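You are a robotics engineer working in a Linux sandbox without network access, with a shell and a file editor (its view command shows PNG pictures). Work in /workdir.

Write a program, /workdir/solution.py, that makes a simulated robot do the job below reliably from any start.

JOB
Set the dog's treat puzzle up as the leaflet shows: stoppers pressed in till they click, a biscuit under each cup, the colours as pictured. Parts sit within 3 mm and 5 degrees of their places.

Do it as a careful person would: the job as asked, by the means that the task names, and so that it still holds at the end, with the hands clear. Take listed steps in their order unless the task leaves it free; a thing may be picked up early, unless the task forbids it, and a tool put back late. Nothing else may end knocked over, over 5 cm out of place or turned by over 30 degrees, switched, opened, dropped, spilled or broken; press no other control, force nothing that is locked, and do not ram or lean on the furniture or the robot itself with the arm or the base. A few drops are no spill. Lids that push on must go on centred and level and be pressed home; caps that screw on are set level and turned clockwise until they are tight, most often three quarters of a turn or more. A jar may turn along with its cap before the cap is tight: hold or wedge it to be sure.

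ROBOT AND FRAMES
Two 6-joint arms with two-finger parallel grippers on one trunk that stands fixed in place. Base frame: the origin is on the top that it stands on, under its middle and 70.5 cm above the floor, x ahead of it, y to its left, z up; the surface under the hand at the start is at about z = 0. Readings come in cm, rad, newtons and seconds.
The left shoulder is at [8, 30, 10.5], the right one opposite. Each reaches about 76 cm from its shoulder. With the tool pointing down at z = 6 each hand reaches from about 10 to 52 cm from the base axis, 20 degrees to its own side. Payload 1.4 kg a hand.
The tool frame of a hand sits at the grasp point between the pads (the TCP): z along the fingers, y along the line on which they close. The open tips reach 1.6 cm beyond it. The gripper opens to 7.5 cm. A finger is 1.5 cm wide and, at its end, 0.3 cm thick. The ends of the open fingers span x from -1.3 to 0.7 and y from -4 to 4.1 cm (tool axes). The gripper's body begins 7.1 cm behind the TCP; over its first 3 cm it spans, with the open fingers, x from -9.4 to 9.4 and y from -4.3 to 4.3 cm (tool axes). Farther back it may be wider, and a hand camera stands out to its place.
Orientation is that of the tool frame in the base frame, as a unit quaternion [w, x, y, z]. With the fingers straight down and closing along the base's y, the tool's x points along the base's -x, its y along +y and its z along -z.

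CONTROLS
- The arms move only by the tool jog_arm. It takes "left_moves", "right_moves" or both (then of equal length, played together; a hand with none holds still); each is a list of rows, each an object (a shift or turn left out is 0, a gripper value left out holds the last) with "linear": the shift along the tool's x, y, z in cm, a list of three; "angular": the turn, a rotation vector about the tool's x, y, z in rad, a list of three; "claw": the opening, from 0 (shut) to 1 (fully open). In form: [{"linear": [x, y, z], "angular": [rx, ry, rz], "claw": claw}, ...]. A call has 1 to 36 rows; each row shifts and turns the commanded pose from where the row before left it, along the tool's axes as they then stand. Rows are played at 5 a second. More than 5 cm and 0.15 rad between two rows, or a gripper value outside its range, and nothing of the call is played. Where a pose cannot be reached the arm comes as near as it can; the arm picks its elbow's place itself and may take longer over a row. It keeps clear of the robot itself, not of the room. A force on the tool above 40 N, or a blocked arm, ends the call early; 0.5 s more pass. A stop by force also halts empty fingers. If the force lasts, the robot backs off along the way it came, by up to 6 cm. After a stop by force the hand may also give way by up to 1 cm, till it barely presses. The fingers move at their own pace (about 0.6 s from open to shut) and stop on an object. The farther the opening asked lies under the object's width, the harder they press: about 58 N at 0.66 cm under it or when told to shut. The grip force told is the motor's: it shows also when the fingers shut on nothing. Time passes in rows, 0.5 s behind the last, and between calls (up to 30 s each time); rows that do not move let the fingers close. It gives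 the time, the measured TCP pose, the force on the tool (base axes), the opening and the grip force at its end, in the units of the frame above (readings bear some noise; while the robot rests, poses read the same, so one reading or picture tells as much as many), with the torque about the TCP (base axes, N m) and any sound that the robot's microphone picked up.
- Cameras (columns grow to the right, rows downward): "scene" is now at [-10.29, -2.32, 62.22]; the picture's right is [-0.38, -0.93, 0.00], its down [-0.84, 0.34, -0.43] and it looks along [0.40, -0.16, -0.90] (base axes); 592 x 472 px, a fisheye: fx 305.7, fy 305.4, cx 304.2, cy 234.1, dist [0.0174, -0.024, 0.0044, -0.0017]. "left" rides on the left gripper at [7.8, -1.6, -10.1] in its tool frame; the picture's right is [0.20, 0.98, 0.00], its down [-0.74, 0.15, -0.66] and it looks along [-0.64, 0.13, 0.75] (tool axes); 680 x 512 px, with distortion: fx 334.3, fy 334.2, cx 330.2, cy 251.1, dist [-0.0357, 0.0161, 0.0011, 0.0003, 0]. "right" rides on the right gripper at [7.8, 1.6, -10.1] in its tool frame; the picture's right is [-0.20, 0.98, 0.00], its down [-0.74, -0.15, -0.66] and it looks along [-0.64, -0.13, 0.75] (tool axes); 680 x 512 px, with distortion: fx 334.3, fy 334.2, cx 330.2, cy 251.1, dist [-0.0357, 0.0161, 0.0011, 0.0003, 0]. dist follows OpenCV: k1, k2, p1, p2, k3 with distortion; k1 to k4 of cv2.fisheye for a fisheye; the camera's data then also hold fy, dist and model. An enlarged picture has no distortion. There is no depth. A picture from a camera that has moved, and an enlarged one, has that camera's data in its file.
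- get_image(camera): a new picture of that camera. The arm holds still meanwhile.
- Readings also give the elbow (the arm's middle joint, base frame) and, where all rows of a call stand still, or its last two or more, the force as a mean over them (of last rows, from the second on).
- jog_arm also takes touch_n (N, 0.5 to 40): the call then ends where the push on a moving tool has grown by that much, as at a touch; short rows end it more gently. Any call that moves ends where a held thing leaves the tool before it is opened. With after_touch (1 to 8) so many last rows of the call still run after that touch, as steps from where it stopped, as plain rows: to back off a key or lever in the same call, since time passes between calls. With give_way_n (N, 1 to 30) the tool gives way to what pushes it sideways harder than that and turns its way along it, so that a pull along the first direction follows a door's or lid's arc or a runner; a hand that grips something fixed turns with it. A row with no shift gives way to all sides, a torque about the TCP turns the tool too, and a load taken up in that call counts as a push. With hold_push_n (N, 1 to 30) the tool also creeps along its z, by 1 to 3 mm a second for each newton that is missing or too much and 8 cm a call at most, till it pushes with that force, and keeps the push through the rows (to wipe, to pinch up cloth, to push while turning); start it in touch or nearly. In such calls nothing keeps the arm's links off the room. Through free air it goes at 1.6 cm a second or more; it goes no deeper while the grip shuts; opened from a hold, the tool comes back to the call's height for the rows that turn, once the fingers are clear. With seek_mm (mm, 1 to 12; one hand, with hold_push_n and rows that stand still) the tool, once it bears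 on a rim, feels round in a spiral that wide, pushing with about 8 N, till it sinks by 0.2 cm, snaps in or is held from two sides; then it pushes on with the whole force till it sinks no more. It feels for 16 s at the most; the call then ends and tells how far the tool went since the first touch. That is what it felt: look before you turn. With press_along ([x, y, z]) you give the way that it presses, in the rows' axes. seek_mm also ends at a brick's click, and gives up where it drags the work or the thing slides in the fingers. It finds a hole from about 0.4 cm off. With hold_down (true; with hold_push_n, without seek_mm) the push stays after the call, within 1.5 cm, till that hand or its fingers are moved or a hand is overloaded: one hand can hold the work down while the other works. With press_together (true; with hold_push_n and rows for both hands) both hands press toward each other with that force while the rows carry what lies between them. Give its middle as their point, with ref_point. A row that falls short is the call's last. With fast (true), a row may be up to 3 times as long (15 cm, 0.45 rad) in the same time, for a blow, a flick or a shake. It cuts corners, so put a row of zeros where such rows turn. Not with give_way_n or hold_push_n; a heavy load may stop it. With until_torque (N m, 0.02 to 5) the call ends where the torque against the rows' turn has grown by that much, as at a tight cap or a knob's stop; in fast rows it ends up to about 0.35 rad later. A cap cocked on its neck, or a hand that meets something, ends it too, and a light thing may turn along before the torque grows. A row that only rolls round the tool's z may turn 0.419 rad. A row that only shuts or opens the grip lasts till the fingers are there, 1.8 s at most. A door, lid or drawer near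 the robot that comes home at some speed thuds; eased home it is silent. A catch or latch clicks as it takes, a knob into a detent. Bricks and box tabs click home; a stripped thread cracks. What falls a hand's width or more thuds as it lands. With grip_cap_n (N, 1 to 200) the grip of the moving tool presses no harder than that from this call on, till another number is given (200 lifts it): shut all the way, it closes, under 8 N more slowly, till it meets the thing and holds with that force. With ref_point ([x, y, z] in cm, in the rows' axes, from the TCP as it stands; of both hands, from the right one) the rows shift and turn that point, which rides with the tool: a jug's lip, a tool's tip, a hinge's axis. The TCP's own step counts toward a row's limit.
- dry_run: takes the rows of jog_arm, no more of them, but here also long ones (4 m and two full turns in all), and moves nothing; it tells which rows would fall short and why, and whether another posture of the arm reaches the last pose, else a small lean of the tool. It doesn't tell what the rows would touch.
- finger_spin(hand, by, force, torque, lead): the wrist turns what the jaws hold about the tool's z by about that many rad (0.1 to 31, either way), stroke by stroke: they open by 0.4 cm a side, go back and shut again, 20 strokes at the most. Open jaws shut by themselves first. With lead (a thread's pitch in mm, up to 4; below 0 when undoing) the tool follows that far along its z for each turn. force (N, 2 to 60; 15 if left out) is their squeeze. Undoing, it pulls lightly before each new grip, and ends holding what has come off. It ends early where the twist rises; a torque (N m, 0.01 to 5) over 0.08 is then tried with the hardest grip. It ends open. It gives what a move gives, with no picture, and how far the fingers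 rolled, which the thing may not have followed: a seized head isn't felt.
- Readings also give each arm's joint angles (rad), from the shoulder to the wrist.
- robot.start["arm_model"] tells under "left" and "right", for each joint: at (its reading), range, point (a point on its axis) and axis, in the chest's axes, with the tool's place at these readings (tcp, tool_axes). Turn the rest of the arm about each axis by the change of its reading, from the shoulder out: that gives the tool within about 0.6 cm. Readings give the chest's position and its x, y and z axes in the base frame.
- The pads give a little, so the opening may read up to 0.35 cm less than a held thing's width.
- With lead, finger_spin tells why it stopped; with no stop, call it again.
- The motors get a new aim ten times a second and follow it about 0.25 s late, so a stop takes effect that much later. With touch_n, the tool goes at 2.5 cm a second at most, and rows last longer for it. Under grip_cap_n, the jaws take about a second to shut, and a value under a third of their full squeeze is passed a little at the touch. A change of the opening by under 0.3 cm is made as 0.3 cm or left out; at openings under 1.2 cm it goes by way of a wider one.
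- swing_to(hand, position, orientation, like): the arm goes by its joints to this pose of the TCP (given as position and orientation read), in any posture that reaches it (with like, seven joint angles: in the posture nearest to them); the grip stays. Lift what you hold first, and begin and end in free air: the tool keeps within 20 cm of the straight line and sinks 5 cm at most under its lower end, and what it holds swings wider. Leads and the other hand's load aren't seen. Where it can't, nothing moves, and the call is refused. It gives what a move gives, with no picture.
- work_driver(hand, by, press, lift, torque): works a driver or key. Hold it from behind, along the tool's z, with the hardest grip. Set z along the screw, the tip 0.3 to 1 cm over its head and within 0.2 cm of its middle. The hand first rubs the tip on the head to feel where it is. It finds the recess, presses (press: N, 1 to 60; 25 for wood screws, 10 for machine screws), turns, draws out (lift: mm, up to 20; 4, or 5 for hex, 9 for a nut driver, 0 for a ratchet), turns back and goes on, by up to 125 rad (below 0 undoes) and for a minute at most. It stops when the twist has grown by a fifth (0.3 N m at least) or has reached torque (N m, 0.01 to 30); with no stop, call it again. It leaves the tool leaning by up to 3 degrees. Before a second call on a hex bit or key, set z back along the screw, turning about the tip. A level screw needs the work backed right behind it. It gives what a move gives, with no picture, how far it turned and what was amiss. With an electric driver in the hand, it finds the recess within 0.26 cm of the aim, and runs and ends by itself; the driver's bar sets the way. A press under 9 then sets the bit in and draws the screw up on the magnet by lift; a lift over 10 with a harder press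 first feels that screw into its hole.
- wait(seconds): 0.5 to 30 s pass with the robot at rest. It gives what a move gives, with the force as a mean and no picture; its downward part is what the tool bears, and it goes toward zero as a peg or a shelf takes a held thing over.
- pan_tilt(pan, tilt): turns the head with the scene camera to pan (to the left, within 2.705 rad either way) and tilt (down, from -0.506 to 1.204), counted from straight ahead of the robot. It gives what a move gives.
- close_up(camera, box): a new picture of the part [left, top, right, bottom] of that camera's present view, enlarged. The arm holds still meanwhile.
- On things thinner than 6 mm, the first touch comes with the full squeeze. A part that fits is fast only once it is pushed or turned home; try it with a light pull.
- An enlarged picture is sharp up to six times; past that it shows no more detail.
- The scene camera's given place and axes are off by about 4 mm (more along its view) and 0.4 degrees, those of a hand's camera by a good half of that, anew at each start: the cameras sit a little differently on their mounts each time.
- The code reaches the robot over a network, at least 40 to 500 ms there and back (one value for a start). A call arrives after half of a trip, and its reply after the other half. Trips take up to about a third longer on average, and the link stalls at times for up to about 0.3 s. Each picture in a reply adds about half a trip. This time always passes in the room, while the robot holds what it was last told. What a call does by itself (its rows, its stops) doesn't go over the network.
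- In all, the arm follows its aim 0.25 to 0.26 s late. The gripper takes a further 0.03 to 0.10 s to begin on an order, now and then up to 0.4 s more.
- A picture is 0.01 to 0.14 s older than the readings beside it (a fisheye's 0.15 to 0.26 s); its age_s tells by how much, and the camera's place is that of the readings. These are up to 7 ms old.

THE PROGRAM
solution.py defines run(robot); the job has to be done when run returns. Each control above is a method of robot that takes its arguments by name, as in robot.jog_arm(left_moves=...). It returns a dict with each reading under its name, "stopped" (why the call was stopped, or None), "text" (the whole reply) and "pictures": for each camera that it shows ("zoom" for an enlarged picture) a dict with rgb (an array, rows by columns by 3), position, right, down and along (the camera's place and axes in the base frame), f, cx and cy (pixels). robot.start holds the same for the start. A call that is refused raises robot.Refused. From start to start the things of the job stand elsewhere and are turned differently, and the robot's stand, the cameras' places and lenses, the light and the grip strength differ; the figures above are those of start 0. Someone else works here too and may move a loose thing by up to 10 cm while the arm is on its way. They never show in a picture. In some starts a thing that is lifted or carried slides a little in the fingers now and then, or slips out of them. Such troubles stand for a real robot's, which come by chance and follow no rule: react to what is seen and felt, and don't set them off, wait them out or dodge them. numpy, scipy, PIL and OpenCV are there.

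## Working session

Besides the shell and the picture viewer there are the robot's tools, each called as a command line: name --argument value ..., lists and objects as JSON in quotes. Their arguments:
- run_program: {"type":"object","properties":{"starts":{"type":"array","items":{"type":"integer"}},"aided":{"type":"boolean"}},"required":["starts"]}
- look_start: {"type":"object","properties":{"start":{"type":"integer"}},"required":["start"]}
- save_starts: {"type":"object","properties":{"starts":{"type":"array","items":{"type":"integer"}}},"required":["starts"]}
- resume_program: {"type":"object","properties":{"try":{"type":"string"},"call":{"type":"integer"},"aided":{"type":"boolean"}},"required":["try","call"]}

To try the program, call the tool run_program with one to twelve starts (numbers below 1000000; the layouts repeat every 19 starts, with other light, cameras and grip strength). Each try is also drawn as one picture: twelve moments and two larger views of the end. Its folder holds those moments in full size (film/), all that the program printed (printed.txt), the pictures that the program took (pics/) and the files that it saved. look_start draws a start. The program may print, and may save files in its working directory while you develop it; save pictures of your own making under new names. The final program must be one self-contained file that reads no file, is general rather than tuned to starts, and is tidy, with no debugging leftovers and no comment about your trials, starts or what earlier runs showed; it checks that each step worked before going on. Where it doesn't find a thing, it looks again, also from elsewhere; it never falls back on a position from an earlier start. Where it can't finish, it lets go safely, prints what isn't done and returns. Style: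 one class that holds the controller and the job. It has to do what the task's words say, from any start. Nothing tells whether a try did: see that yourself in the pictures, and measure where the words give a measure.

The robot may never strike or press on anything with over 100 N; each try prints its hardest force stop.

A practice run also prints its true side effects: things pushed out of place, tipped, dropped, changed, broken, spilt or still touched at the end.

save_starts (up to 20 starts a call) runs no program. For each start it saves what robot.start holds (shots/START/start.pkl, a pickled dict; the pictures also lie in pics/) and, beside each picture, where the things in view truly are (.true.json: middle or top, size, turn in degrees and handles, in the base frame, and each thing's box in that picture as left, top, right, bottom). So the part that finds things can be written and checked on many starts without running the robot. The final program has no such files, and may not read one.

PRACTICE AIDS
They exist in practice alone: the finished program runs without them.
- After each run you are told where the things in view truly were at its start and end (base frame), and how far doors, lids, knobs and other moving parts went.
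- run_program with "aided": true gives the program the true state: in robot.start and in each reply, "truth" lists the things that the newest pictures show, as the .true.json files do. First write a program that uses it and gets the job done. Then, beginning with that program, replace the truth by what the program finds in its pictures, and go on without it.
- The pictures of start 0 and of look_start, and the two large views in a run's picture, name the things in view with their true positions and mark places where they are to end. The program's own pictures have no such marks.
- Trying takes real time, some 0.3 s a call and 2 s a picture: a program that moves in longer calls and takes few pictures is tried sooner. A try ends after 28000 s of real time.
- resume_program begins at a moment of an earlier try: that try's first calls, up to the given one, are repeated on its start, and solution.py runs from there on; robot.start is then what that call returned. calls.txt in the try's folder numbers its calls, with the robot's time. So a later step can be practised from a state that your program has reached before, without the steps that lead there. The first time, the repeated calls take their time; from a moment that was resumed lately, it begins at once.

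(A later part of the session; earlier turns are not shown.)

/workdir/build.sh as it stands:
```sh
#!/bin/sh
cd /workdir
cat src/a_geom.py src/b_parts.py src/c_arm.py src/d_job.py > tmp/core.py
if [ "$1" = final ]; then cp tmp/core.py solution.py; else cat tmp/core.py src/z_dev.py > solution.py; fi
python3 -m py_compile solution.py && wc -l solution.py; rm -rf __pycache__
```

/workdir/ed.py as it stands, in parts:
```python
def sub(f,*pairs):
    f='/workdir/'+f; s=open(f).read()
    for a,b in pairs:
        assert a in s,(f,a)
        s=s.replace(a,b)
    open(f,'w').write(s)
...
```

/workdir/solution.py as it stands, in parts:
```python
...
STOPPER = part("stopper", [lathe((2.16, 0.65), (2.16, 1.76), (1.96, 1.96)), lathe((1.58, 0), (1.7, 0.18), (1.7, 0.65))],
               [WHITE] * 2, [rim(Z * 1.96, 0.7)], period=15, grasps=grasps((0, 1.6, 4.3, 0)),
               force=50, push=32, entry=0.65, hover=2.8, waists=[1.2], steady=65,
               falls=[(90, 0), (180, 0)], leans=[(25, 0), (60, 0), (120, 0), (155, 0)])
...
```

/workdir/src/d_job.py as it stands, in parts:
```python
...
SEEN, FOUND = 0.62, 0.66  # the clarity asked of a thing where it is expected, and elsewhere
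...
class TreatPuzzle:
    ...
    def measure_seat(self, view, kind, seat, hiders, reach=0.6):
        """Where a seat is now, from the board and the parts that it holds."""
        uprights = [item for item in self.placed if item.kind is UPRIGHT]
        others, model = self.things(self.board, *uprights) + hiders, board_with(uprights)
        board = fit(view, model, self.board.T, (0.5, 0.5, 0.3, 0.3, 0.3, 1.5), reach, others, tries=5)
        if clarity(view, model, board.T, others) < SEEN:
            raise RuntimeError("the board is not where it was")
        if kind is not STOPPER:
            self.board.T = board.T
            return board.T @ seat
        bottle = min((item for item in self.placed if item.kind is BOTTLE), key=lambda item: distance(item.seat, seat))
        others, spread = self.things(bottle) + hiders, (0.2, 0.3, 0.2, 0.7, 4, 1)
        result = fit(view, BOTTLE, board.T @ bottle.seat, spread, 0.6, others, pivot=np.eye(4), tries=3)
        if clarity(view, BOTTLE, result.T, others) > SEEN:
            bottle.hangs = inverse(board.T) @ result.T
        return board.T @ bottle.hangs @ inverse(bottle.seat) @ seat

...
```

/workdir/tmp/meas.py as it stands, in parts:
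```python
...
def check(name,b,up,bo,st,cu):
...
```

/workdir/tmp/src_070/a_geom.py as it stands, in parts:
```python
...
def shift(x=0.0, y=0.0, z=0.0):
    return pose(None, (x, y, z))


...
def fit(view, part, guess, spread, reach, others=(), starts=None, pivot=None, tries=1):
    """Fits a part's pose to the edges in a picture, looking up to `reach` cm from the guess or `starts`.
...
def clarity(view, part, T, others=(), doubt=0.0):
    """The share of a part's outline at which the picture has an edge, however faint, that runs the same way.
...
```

```bash
cd /workdir && cat > tmp/e77.py <<'EOF'
import sys; sys.path.insert(0,'/workdir')
from ed import sub
sub('src/d_job.py', ('''        if clarity(view, model, board.T, others) < SEEN:
            raise RuntimeError("the board is not where it was")
        if kind is not STOPPER:
''','''        if clarity(view, model, board.T, others) < SEEN:
            starts = [shift(*(np.array(step) - 1) * 1.2) @ self.board.T for step in np.ndindex(3, 3, 3)]
            board = fit(view, model, self.board.T, (1, 1, 1, 2, 2, 2), 1.0, others, starts=starts)
            if clarity(view, model, board.T, others) < FOUND:
                raise RuntimeError("the board is not where it was")
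        if kind is not STOPPER:
'''))
EOF
cat ed.py; python3 tmp/e77.py; ./build.sh; grep -n "def fit(" -A45 src/a_geom.py; diff <(head -1793 solution.py) tmp/final_075.py | head -30
```

```text
def sub(f,*pairs):
    f='/workdir/'+f; s=open(f).read()
    for a,b in pairs:
        assert a in s,(f,a)
        s=s.replace(a,b)
    open(f,'w').write(s)
def cut(f,a,b,new):
    f='/workdir/'+f; s=open(f).read(); i=s.index(a); j=s.index(b,i+1) if b else len(s)
    open(f,'w').write(s[:i]+new+s[j:])
2056 solution.py
431:def fit(view, part, guess, spread, reach, others=(), starts=None, pivot=None, tries=1):
432-    """Fits a part's pose to the edges in a picture, looking up to `reach` cm from the guess or `starts`.
433-
434-    `spread` is how far the pose may be from the guess: three shifts (cm) and three turns (degrees)
435-    in the frame `pivot`, by default the part's own axes at its middle. The result's `score` ranks it
436-    among others, and `sight` tells how much of the outline was in sight.
437-    """
438-    spread = np.asarray(spread, float)
439-    prior = 1 / np.r_[spread[:3], spread[3:] * DEG] ** 2
440-    pivot = shift(*part.middle) if pivot is None else pivot
441-    back = inverse(pivot)
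442-
443-    def departure(T):
444-        offset = inverse(guess @ pivot) @ T @ pivot
445-        return np.r_[offset[:3, 3], rotvec(offset)]
446-
447-    def refine(T, stages):
448-        while stages[-1] > 0.1:
449-            stages.append(stages[-1] * 0.55)
450-        for stage in stages + stages[-1:]:
451-            found = edge_candidates(view, part, T, others, stage)
452-            if found is None:
453-                return unseen
454-            for narrowing in (0.6, 0.45, 0.35, 0.25):
455-                gaps, weights = edge_residuals(found, T, max(found.span * narrowing, 0.7))
456-                weights = weights / (0.3 + (0.02 * found.scale) ** 2)
457-                slopes = edge_slopes(found, T, pivot)
458-                jacobian = np.hstack([slopes, np.cross(carry(back, found.points), slopes)])
459-                step = np.linalg.solve(np.diag(prior) + jacobian.T @ (jacobian * weights[:, None]),
460-                                       jacobian.T @ (gaps * weights) - prior * departure(T))
461-                T = T @ pivot @ shift(*step[:3]) @ turn(step[3:]) @ back
462-        T = from_axes(T[:3, :3].T, T[:3, 3])
463-        support = edge_residuals(found, T, 1.0)[1].sum() / max(found.outline.sum(), 12)
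464-        return SimpleNamespace(T=T, sight=found.sight, score=support - 0.002 * prior @ departure(T) ** 2)
465-
466-    unseen = SimpleNamespace(T=guess, sight=0.0, score=-np.inf)
467-    results = [unseen]
468-    for start in starts or [guess]:
469-        first = edge_candidates(view, part, start, others, reach)
470-        for offset in likely_shifts(first, start, pivot, spread, reach, tries) if first else ():
471-            results.append(refine(start @ pivot @ shift(*offset) @ back, [reach * (0.6 if tries == 1 else 0.35)]))
472-    return best_of(results)
473-
474-
475-def best_of(fits):
476-    return max(fits, key=lambda result: result.score)
1365,1368c1365
<             starts = [shift(*(np.array(step) - 1) * 1.2) @ self.board.T for step in np.ndindex(3, 3, 3)]
<             board = fit(view, model, self.board.T, (1, 1, 1, 2, 2, 2), 1.0, others, starts=starts)
<             if clarity(view, model, board.T, others) < FOUND:
<                 raise RuntimeError("the board is not where it was")
---
>             raise RuntimeError("the board is not where it was")
```

```bash
cd /workdir && ./build.sh final && awk 'length>120' solution.py | wc -l && python3 -m pyflakes solution.py 2>/dev/null; python3 -c "import ast;ast.parse(open('/workdir/solution.py').read())" && cp solution.py tmp/final_077.py && cat tmp/m075.py tmp/meas.py tmp/fin.py
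```

```text
1793 solution.py
0
from meas import check
check(707,(30.2,-5.7,-92),[(35.5,2.5,8,-92),(35.2,-5.8,8,-92),(34.9,-14.1,8,-92)],[(35.4,-1.6,10.8,88),(35.1,-10,10.8,88)],[(35.1,-10,15.3),(35.4,-1.6,15.3)],[(25.5,2.9,4.7),(25.1,-5.5,4.7),(25,-13.8,4.7)])
check(1414,(30.8,-9.7,-89),[(35.7,-1.3,8,-89),(35.9,-9.6,8,-89),(36,-17.9,8,-89)],[(35.8,-5.4,10.8,91),(36,-13.9,10.8,91)],[(35.8,-5.4,15.3),(36,-13.9,15.3)],[(25.6,-1.4,4.7),(25.9,-9.7,4.7),(26,-18.1,4.7)])
check(1515,(28.8,-9.4,-87),[(33.4,-.9,8,-87),(33.8,-9.2,8,-87),(34.2,-17.5,8,-87)],[(33.6,-5.1,10.8,92),(34,-13.3,10.8,93)],[(33.7,-5.1,15.3),(34,-13.3,15.3)],[(23.3,-1.4,4.7),(23.8,-9.8,4.7),(24.3,-17.9,4.7)])
check(1616,(28.3,-8.1,-94),[(33.8,-.2,8,-94),(33.2,-8.5,8,-94),(32.7,-16.8,8,-94)],[(33.5,-4.2,10.8,86),(32.9,-12.6,10.8,86)],[(32.9,-12.6,15.3),(33.5,-4.2,15.3)],[(23.7,.5,4.7),(23.3,-7.8,4.7),(22.6,-16.1,4.7)])
check(1717,(30.3,-13,-94),[(35.8,-5.1,8,-94),(35.3,-13.4,8,-94),(34.8,-21.6,8,-93)],[(35.6,-9.3,10.8,86),(35.1,-17.5,10.8,86)],[(35,-17.5,15.3),(35.6,-9.3,15.3)],[(25.8,-4.4,4.7),(25.3,-12.8,4.7),(24.8,-21.1,4.7)])
check(1818,(29.4,-9,-81),[(33.1,0,8,-81),(34.4,-8.1,8,-81),(35.7,-16.4,8,-81)],[(33.8,-4.1,10.8,99),(35,-12.2,10.8,99)],[(35,-12.2,15.3),(33.8,-4.1,15.3)],[(23.1,-1.5,4.7),(24.5,-9.6,4.7),(25.8,-17.9,4.7)])
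check(1919,(29.7,-8.5,-82),[(33.5,.4,8,-82),(34.6,-7.8,8,-82),(35.8,-16,8,-82)],[(34.1,-3.6,10.8,98),(35.2,-11.8,10.8,98)],[(35.2,-11.8,15.3),(34.1,-3.6,15.3)],[(23.6,-.9,4.7),(24.7,-9.2,4.7),(25.9,-17.3,4.7)])
import numpy as np
# name: board (x,y,yaw), uprights, bottles, stoppers, cups as (x,y,z[,yaw])
def check(name,b,up,bo,st,cu):
    a=np.radians(b[2]+90); R=np.array([[np.cos(a),np.sin(a)],[-np.sin(a),np.cos(a)]])
    out=[]
    for label,L,x,ys,z in ('up',up,5,(8.3,0,-8.3),8.0),('bottle',bo,5,(4.15,-4.15),10.8),('stopper',st,5,(4.15,-4.15),15.3),('cup',cu,-5,(8.3,0,-8.3),4.7):
        assert len(L)==len(ys)
        d=[min(np.linalg.norm(np.r_[R@(np.array(p[:2])-b[:2]),p[2]]-(x,y,z)) for p in L) for y in ys]
        t=max([abs((p[3]-b[2]+90)%180-90) for p in L if len(p)>3],default=0)
        out.append('%s %.1f mm %s'%(label,10*max(d),'%d deg'%t if len(L[0])>3 else ''))
    print(name,' | '.join(out))
import sys,glob,os
from PIL import Image,ImageDraw
dirs=sorted(glob.glob(f'/workdir/runs/{sys.argv[1]}_start*'),key=lambda d:int(d.split('start')[-1]))
if len(sys.argv)>2: dirs=dirs[int(sys.argv[2]):int(sys.argv[3])]
S=300
M=Image.new('RGB',(S*len(dirs),3*S))
for i,d in enumerate(dirs):
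    z=sorted(glob.glob(d+'/pics/*_zoom.png'),key=lambda f:int(os.path.basename(f).split('_')[0]))
    a=Image.open(z[1]).convert('RGB'); b=Image.open(z[-1]).convert('RGB')
    f=sorted(glob.glob(d+'/film/*.png'))
    c=Image.open(f[-2]).convert('RGB'); w,h=c.size; c=c.crop((int(w*.3),int(h*.25),int(w*.7),int(h*.75)))
    for r,p in enumerate((a,c,b)): M.paste(p.resize((S,S),Image.LANCZOS),(i*S,r*S))
    ImageDraw.Draw(M).text((i*S+3,3),os.path.basename(d),fill=(255,255,0))
M.save('/workdir/tmp/a.png')
```

run_program --starts '[1515,2020,2121,2222,2323,2424]'

```text
start 1515: the program ran to its end; ended at 865 s after 391 calls; force stops 0; side effects: none; picture: runs/077_start1515/film.png
truly, at the start (base frame, cm): puzzle board middle [28.8, -9.4, 1.2], turned -87.0 degrees; puzzle upright middle [36.0, -34.6, 7.6], turned -88.0 degrees; puzzle upright middle [36.2, -42.1, 7.6], turned -88.0 degrees; puzzle upright middle [36.4, -49.6, 7.6], turned -88.0 degrees; treat bottle middle [26.0, -36.2, 4.7], turned -88.0 degrees; treat bottle middle [26.4, -48.7, 4.7], turned -88.0 degrees; dog biscuit middle [24.9, 33.8, 1.3], turned -90.0 degrees; hiding cup middle [36.3, 24.7, 3.3], turned -90.0 degrees; dog biscuit middle [24.9, 27.6, 1.3], turned -90.0 degrees; hiding cup middle [36.3, 16.4, 3.3], turned -90.0 degrees; dog biscuit middle [24.8, 21.4, 1.3], turned -90.0 degrees; hiding cup middle [36.4, 33.0, 3.3], turned -90.0 degrees; bottle stopper middle [23.1, 13.8, 1.4], turned -90.0 degrees; bottle stopper middle [30.2, 11.3, 1.4], turned -90.0 degrees; treat tray middle [30.3, 22.3, 0.6], turned -90.0 degrees; treat puzzle leaflet middle [54.0, 18.0, 13.3], turned -90.0 degrees
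truly, at the end (base frame, cm): puzzle board middle [28.8, -9.4, 1.2], turned -87.0 degrees; puzzle upright middle [33.4, -0.9, 8.0], turned -87.0 degrees; puzzle upright middle [33.8, -9.2, 8.0], turned -87.0 degrees; puzzle upright middle [34.2, -17.5, 8.0], turned -87.0 degrees; treat bottle middle [33.6, -5.1, 10.8], turned 93.0 degrees; treat bottle middle [34.0, -13.4, 10.8], turned 93.0 degrees; hiding cup middle [23.4, -1.5, 4.7], turned -154.0 degrees; hiding cup middle [23.8, -9.7, 4.7], turned -158.0 degrees; hiding cup middle [24.2, -17.9, 4.7], turned -172.0 degrees; bottle stopper middle [33.9, -13.4, 15.3], turned -18.0 degrees; bottle stopper middle [33.6, -5.1, 15.3], turned -91.0 degrees; coffee mill crank middle [29.0, -78.7, 19.8], turned to 0.0 degrees (shut 0.0, open 360.0); coffee mill drawer middle [26.8, -72.0, 3.2], slid to 0.0 (shut 0.0, open 7.5); coffee mill middle [29.0, -72.0, 8.3], turned -90.0 degrees; mug middle [24.4, -88.1, 4.6], turned 150.0 degrees
truly, parts that move: coffee mill crank turns from 0 (shut) to 360 (open) degrees: 0 at the start, 0 to 0 on the way, 0 at the end; coffee mill drawer slides from 0 (shut) to 75 (open) mm: 0 at the start, 0 to 0 on the way, 0 at the end
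The puzzle is set up.

start 2020: the program ran to its end; ended at 807 s after 344 calls; force stops 0; side effects: none; picture: runs/077_start2020/film.png
truly, at the start (base frame, cm): puzzle board middle [28.8, -9.2, 1.2], turned -88.0 degrees; puzzle upright middle [36.9, -32.7, 7.6], turned -90.0 degrees; puzzle upright middle [36.9, -40.2, 7.6], turned -90.0 degrees; puzzle upright middle [36.9, -47.7, 7.6], turned -90.0 degrees; treat bottle middle [26.9, -34.0, 4.7], turned -90.0 degrees; treat bottle middle [26.9, -46.4, 4.7], turned -90.0 degrees; dog biscuit middle [23.3, 36.5, 1.3], turned -86.0 degrees; hiding cup middle [35.4, 28.2, 3.3], turned -86.0 degrees; dog biscuit middle [23.7, 30.3, 1.3], turned -86.0 degrees; hiding cup middle [35.9, 19.9, 3.3], turned -86.0 degrees; dog biscuit middle [24.1, 24.1, 1.3], turned -86.0 degrees; hiding cup middle [34.9, 36.5, 3.3], turned -86.0 degrees; bottle stopper middle [22.9, 16.4, 1.4], turned -86.0 degrees; bottle stopper middle [30.3, 14.4, 1.4], turned -86.0 degrees; treat tray middle [29.6, 25.3, 0.6], turned -86.0 degrees; treat puzzle leaflet middle [54.0, 20.0, 13.3], turned -90.0 degrees
truly, at the end (base frame, cm): puzzle board middle [28.8, -9.2, 1.2], turned -88.0 degrees; puzzle upright middle [33.4, -0.7, 8.0], turned -87.0 degrees; puzzle upright middle [33.8, -8.9, 8.0], turned -88.0 degrees; puzzle upright middle [34.1, -17.2, 8.0], turned -88.0 degrees; treat bottle middle [33.6, -4.8, 10.8], turned 93.0 degrees; treat bottle middle [34.0, -13.2, 10.8], turned 92.0 degrees; hiding cup middle [23.5, -1.0, 4.7], turned -165.0 degrees; hiding cup middle [23.8, -9.4, 4.7], turned -164.0 degrees; hiding cup middle [24.1, -17.7, 4.7], turned -167.0 degrees; bottle stopper middle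 [34.1, -13.2, 15.3], turned -154.0 degrees; bottle stopper middle [33.6, -4.8, 15.3], turned -69.0 degrees; coffee mill crank middle [29.0, -78.7, 19.8], turned to 0.0 degrees (shut 0.0, open 360.0); coffee mill drawer middle [26.8, -72.0, 3.2], slid to 0.0 (shut 0.0, open 7.5); coffee mill middle [29.0, -72.0, 8.3], turned -90.0 degrees; mug middle [24.4, -88.1, 4.6], turned 150.0 degrees
truly, parts that move: coffee mill crank turns from 0 (shut) to 360 (open) degrees: 0 at the start, 0 to 0 on the way, 0 at the end; coffee mill drawer slides from 0 (shut) to 75 (open) mm: 0 at the start, 0 to 0 on the way, 0 at the end
The puzzle is set up.

start 2121: the program ran to its end; ended at 803 s after 395 calls; force stops 0; side effects: none; picture: runs/077_start2121/film.png
truly, at the start (base frame, cm): puzzle board middle [31.2, -7.9, 1.2], turned -91.0 degrees; puzzle upright middle [35.3, -34.7, 7.6], turned -87.0 degrees; puzzle upright middle [35.7, -42.2, 7.6], turned -87.0 degrees; puzzle upright middle [36.1, -49.7, 7.6], turned -87.0 degrees; treat bottle middle [25.4, -36.5, 4.7], turned -87.0 degrees; treat bottle middle [26.1, -48.9, 4.7], turned -87.0 degrees; dog biscuit middle [24.6, 35.2, 1.3], turned -92.0 degrees; hiding cup middle [35.8, 25.8, 3.3], turned -92.0 degrees; dog biscuit middle [24.4, 29.0, 1.3], turned -92.0 degrees; hiding cup middle [35.5, 17.5, 3.3], turned -92.0 degrees; dog biscuit middle [24.2, 22.8, 1.3], turned -92.0 degrees; hiding cup middle [36.1, 34.1, 3.3], turned -92.0 degrees; bottle stopper middle [22.3, 15.2, 1.4], turned -92.0 degrees; bottle stopper middle [29.4, 12.5, 1.4], turned -92.0 degrees; treat tray middle [29.7, 23.5, 0.6], turned -92.0 degrees; treat puzzle leaflet middle [54.0, 18.0, 13.3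], turned -90.0 degrees
truly, at the end (base frame, cm): puzzle board middle [31.2, -7.9, 1.2], turned -91.0 degrees; puzzle upright middle [36.4, 0.3, 8.0], turned -91.0 degrees; puzzle upright middle [36.3, -8.0, 8.0], turned -92.0 degrees; puzzle upright middle [36.1, -16.3, 8.0], turned -92.0 degrees; treat bottle middle [36.4, -3.8, 10.8], turned 89.0 degrees; treat bottle middle [36.2, -12.2, 10.8], turned 88.0 degrees; hiding cup middle [26.4, 0.6, 4.7], turned -156.0 degrees; hiding cup middle [26.2, -7.7, 4.7], turned -136.0 degrees; hiding cup middle [26.0, -16.1, 4.7], turned -170.0 degrees; bottle stopper middle [36.2, -12.2, 15.3], turned -24.0 degrees; bottle stopper middle [36.4, -3.8, 15.3], turned -100.0 degrees; coffee mill crank middle [29.0, -78.7, 19.8], turned to 0.0 degrees (shut 0.0, open 360.0); coffee mill drawer middle [26.8, -72.0, 3.2], slid to 0.0 (shut 0.0, open 7.5); coffee mill middle [29.0, -72.0, 8.3], turned -90.0 degrees; mug middle [24.4, -88.1, 4.6], turned 150.0 degrees
truly, parts that move: coffee mill crank turns from 0 (shut) to 360 (open) degrees: 0 at the start, 0 to 0 on the way, 0 at the end; coffee mill drawer slides from 0 (shut) to 75 (open) mm: 0 at the start, 0 to 0 on the way, 0 at the end
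The puzzle is set up.

start 2222: the program ran to its end; ended at 905 s after 404 calls; force stops 0; side effects: none; picture: runs/077_start2222/film.png
truly, at the start (base frame, cm): puzzle board middle [29.9, -7.8, 1.2], turned -85.0 degrees; puzzle upright middle [35.9, -33.0, 7.6], turned -91.0 degrees; puzzle upright middle [35.8, -40.5, 7.6], turned -91.0 degrees; puzzle upright middle [35.6, -48.0, 7.6], turned -91.0 degrees; treat bottle middle [25.9, -34.0, 4.7], turned -91.0 degrees; treat bottle middle [25.6, -46.5, 4.7], turned -91.0 degrees; dog biscuit middle [23.6, 35.2, 1.3], turned -85.0 degrees; hiding cup middle [35.8, 27.1, 3.3], turned -85.0 degrees; dog biscuit middle [24.1, 29.0, 1.3], turned -85.0 degrees; hiding cup middle [36.5, 18.9, 3.3], turned -85.0 degrees; dog biscuit middle [24.6, 22.8, 1.3], turned -85.0 degrees; hiding cup middle [35.2, 35.4, 3.3], turned -85.0 degrees; bottle stopper middle [23.6, 15.1, 1.4], turned -85.0 degrees; bottle stopper middle [30.9, 13.2, 1.4], turned -85.0 degrees; treat tray middle [30.1, 24.2, 0.6], turned -85.0 degrees; upright tray middle [30.6, -40.4, 1.0], turned -91.0 degrees
truly, at the end (base frame, cm): puzzle board middle [29.9, -7.8, 1.2], turned -85.0 degrees; puzzle upright middle [34.1, 0.9, 8.0], turned -85.0 degrees; puzzle upright middle [34.9, -7.3, 8.0], turned -85.0 degrees; puzzle upright middle [35.7, -15.6, 8.0], turned -84.0 degrees; treat bottle middle [34.6, -3.1, 10.8], turned 95.0 degrees; treat bottle middle [35.3, -11.3, 10.8], turned 95.0 degrees; hiding cup middle [24.1, 0.1, 4.7], turned -165.0 degrees; hiding cup middle [25.0, -8.3, 4.7], turned -141.0 degrees; hiding cup middle [25.7, -16.4, 4.7], turned -167.0 degrees; bottle stopper middle [35.3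, -11.3, 15.3], turned -163.0 degrees; bottle stopper middle [34.6, -3.1, 15.3], turned -69.0 degrees; coffee mill crank middle [29.0, -78.7, 19.8], turned to 0.0 degrees (shut 0.0, open 360.0); coffee mill drawer middle [26.8, -72.0, 3.2], slid to 0.0 (shut 0.0, open 7.5); coffee mill middle [29.0, -72.0, 8.3], turned -90.0 degrees; mug middle [24.4, -88.1, 4.6], turned 150.0 degrees
truly, parts that move: coffee mill crank turns from 0 (shut) to 360 (open) degrees: 0 at the start, 0 to 0 on the way, 0 at the end; coffee mill drawer slides from 0 (shut) to 75 (open) mm: 0 at the start, 0 to 0 on the way, 0 at the end
Setback: the stopper may not have stayed in its place
The puzzle is set up.

start 2323: the program ran to its end; ended at 789 s after 357 calls; force stops 0; side effects: none; picture: runs/077_start2323/film.png
truly, at the start (base frame, cm): puzzle board middle [30.8, -10.2, 1.2], turned -92.0 degrees; puzzle upright middle [36.0, -34.5, 7.6], turned -88.0 degrees; puzzle upright middle [36.2, -42.0, 7.6], turned -88.0 degrees; puzzle upright middle [36.4, -49.5, 7.6], turned -88.0 degrees; treat bottle middle [26.0, -36.0, 4.7], turned -88.0 degrees; treat bottle middle [26.4, -48.5, 4.7], turned -88.0 degrees; dog biscuit middle [22.5, 36.6, 1.3], turned -83.0 degrees; hiding cup middle [35.0, 29.0, 3.3], turned -83.0 degrees; dog biscuit middle [23.2, 30.5, 1.3], turned -83.0 degrees; hiding cup middle [35.9, 20.7, 3.3], turned -83.0 degrees; dog biscuit middle [23.9, 24.3, 1.3], turned -83.0 degrees; hiding cup middle [34.0, 37.2, 3.3], turned -83.0 degrees; bottle stopper middle [23.1, 16.5, 1.4], turned -83.0 degrees; bottle stopper middle [30.5, 14.9, 1.4], turned -83.0 degrees; treat tray middle [29.3, 25.8, 0.6], turned -83.0 degrees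; upright tray middle [31.0, -42.1, 1.0], turned -88.0 degrees
truly, at the end (base frame, cm): puzzle board middle [30.8, -10.2, 1.2], turned -92.0 degrees; puzzle upright middle [36.1, -2.1, 8.0], turned -92.0 degrees; puzzle upright middle [35.9, -10.4, 8.0], turned -92.0 degrees; puzzle upright middle [35.6, -18.7, 8.0], turned -92.0 degrees; treat bottle middle [36.1, -6.2, 10.8], turned 88.0 degrees; treat bottle middle [35.8, -14.6, 10.8], turned 88.0 degrees; hiding cup middle [26.1, -1.9, 4.7], turned -156.0 degrees; hiding cup middle [25.8, -10.1, 4.7], turned -142.0 degrees; hiding cup middle [25.5, -18.4, 4.7], turned -175.0 degrees; bottle stopper middle [35.8, -14.6, 15.3], turned -30.0 degrees; bottle stopper middle [36.1, -6.2, 15.3], turned -106.0 degrees; coffee mill crank middle [29.0, -78.7, 19.8], turned to 0.0 degrees (shut 0.0, open 360.0); coffee mill drawer middle [26.8, -72.0, 3.2], slid to 0.0 (shut 0.0, open 7.5); coffee mill middle [29.0, -72.0, 8.3], turned -90.0 degrees; mug middle [24.4, -88.1, 4.6], turned 150.0 degrees
truly, parts that move: coffee mill crank turns from 0 (shut) to 360 (open) degrees: 0 at the start, 0 to 0 on the way, 0 at the end; coffee mill drawer slides from 0 (shut) to 75 (open) mm: 0 at the start, 0 to 0 on the way, 0 at the end
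The puzzle is set up.

start 2424: the program ran to its end; ended at 868 s after 397 calls; force stops 0; side effects: none; picture: runs/077_start2424/film.png
truly, at the start (base frame, cm): puzzle board middle [29.4, -10.2, 1.2], turned -86.0 degrees; puzzle upright middle [36.0, -33.1, 7.6], turned -91.0 degrees; puzzle upright middle [35.8, -40.6, 7.6], turned -91.0 degrees; puzzle upright middle [35.7, -48.1, 7.6], turned -91.0 degrees; treat bottle middle [25.9, -34.2, 4.7], turned -91.0 degrees; treat bottle middle [25.7, -46.7, 4.7], turned -91.0 degrees; dog biscuit middle [25.6, 36.1, 1.3], turned -93.0 degrees; hiding cup middle [36.7, 26.6, 3.3], turned -93.0 degrees; dog biscuit middle [25.3, 30.0, 1.3], turned -93.0 degrees; hiding cup middle [36.2, 18.3, 3.3], turned -93.0 degrees; dog biscuit middle [25.0, 23.8, 1.3], turned -93.0 degrees; hiding cup middle [37.1, 34.9, 3.3], turned -93.0 degrees; bottle stopper middle [22.9, 16.3, 1.4], turned -93.0 degrees; bottle stopper middle [30.0, 13.4, 1.4], turned -93.0 degrees; upright tray middle [30.6, -40.5, 1.0], turned -91.0 degrees; treat tray middle [30.5, 24.4, 0.6], turned -93.0 degrees
truly, at the end (base frame, cm): puzzle board middle [29.4, -10.2, 1.2], turned -86.0 degrees; puzzle upright middle [33.8, -1.6, 8.0], turned -85.0 degrees; puzzle upright middle [34.4, -9.9, 8.0], turned -86.0 degrees; puzzle upright middle [35.0, -18.1, 8.0], turned -85.0 degrees; treat bottle middle [34.1, -5.7, 10.8], turned 94.0 degrees; treat bottle middle [34.7, -13.9, 10.8], turned 94.0 degrees; hiding cup middle [23.8, -2.3, 4.7], turned -154.0 degrees; hiding cup middle [24.4, -10.7, 4.7], turned -144.0 degrees; hiding cup middle [25.0, -18.9, 4.7], turned -172.0 degrees; bottle stopper middle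 [34.7, -13.9, 15.3], turned -27.0 degrees; bottle stopper middle [34.1, -5.7, 15.3], turned -115.0 degrees; coffee mill crank middle [29.0, -78.7, 19.8], turned to 0.0 degrees (shut 0.0, open 360.0); coffee mill drawer middle [26.8, -72.0, 3.2], slid to 0.0 (shut 0.0, open 7.5); coffee mill middle [29.0, -72.0, 8.3], turned -90.0 degrees; mug middle [24.4, -88.1, 4.6], turned 150.0 degrees
truly, parts that move: coffee mill crank turns from 0 (shut) to 360 (open) degrees: 0 at the start, 0 to 0 on the way, 0 at the end; coffee mill drawer slides from 0 (shut) to 75 (open) mm: 0 at the start, 0 to 0 on the way, 0 at the end
The puzzle is set up.
```

```bash
cd /workdir/tmp && cat > m077.py <<'EOF'
from meas import check
check(1515,(28.8,-9.4,-87),[(33.4,-.9,8,-87),(33.8,-9.2,8,-87),(34.2,-17.5,8,-87)],[(33.6,-5.1,10.8,93),(34,-13.4,10.8,93)],[(33.9,-13.4,15.3),(33.6,-5.1,15.3)],[(23.4,-1.5,4.7),(23.8,-9.7,4.7),(24.2,-17.9,4.7)])
check(2020,(28.8,-9.2,-88),[(33.4,-.7,8,-87),(33.8,-8.9,8,-88),(34.1,-17.2,8,-88)],[(33.6,-4.8,10.8,93),(34,-13.2,10.8,92)],[(34.1,-13.2,15.3),(33.6,-4.8,15.3)],[(23.5,-1,4.7),(23.8,-9.4,4.7),(24.1,-17.7,4.7)])
check(2121,(31.2,-7.9,-91),[(36.4,.3,8,-91),(36.3,-8,8,-92),(36.1,-16.3,8,-92)],[(36.4,-3.8,10.8,89),(36.2,-12.2,10.8,88)],[(36.2,-12.2,15.3),(36.4,-3.8,15.3)],[(26.4,.6,4.7),(26.2,-7.7,4.7),(26,-16.1,4.7)])
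check(2222,(29.9,-7.8,-85),[(34.1,.9,8,-85),(34.9,-7.3,8,-85),(35.7,-15.6,8,-84)],[(34.6,-3.1,10.8,95),(35.3,-11.3,10.8,95)],[(35.3,-11.3,15.3),(34.6,-3.1,15.3)],[(24.1,.1,4.7),(25,-8.3,4.7),(25.7,-16.4,4.7)])
check(2323,(30.8,-10.2,-92),[(36.1,-2.1,8,-92),(35.9,-10.4,8,-92),(35.6,-18.7,8,-92)],[(36.1,-6.2,10.8,88),(35.8,-14.6,10.8,88)],[(35.8,-14.6,15.3),(36.1,-6.2,15.3)],[(26.1,-1.9,4.7),(25.8,-10.1,4.7),(25.5,-18.4,4.7)])
check(2424,(29.4,-10.2,-86),[(33.8,-1.6,8,-85),(34.4,-9.9,8,-86),(35,-18.1,8,-85)],[(34.1,-5.7,10.8,94),(34.7,-13.9,10.8,94)],[(34.7,-13.9,15.3),(34.1,-5.7,15.3)],[(23.8,-2.3,4.7),(24.4,-10.7,4.7),(25,-18.9,4.7)])
EOF
python3 m077.py; cd ..; python3 tmp/fin.py 077; ls runs/077_start2020; grep -c -i "snap" runs/077_start*/calls.txt
```

```text
1515 up 0.8 mm 0 deg | bottle 1.2 mm 0 deg | stopper 1.6 mm  | cup 1.3 mm 
2020 up 1.3 mm 1 deg | bottle 0.9 mm 1 deg | stopper 1.6 mm  | cup 0.8 mm 
2121 up 1.0 mm 1 deg | bottle 1.3 mm 1 deg | stopper 1.3 mm  | cup 1.3 mm 
2222 up 1.0 mm 1 deg | bottle 2.1 mm 0 deg | stopper 2.1 mm  | cup 1.2 mm 
2323 up 1.1 mm 0 deg | bottle 1.7 mm 0 deg | stopper 1.7 mm  | cup 1.7 mm 
2424 up 0.5 mm 1 deg | bottle 0.9 mm 0 deg | stopper 0.9 mm  | cup 1.5 mm 
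calls.txt
film
film.png
pics
printed.txt
solution.py
runs/077_start1515/calls.txt:0
runs/077_start2020/calls.txt:0
runs/077_start2121/calls.txt:0
runs/077_start2222/calls.txt:0
runs/077_start2323/calls.txt:0
runs/077_start2424/calls.txt:0
```

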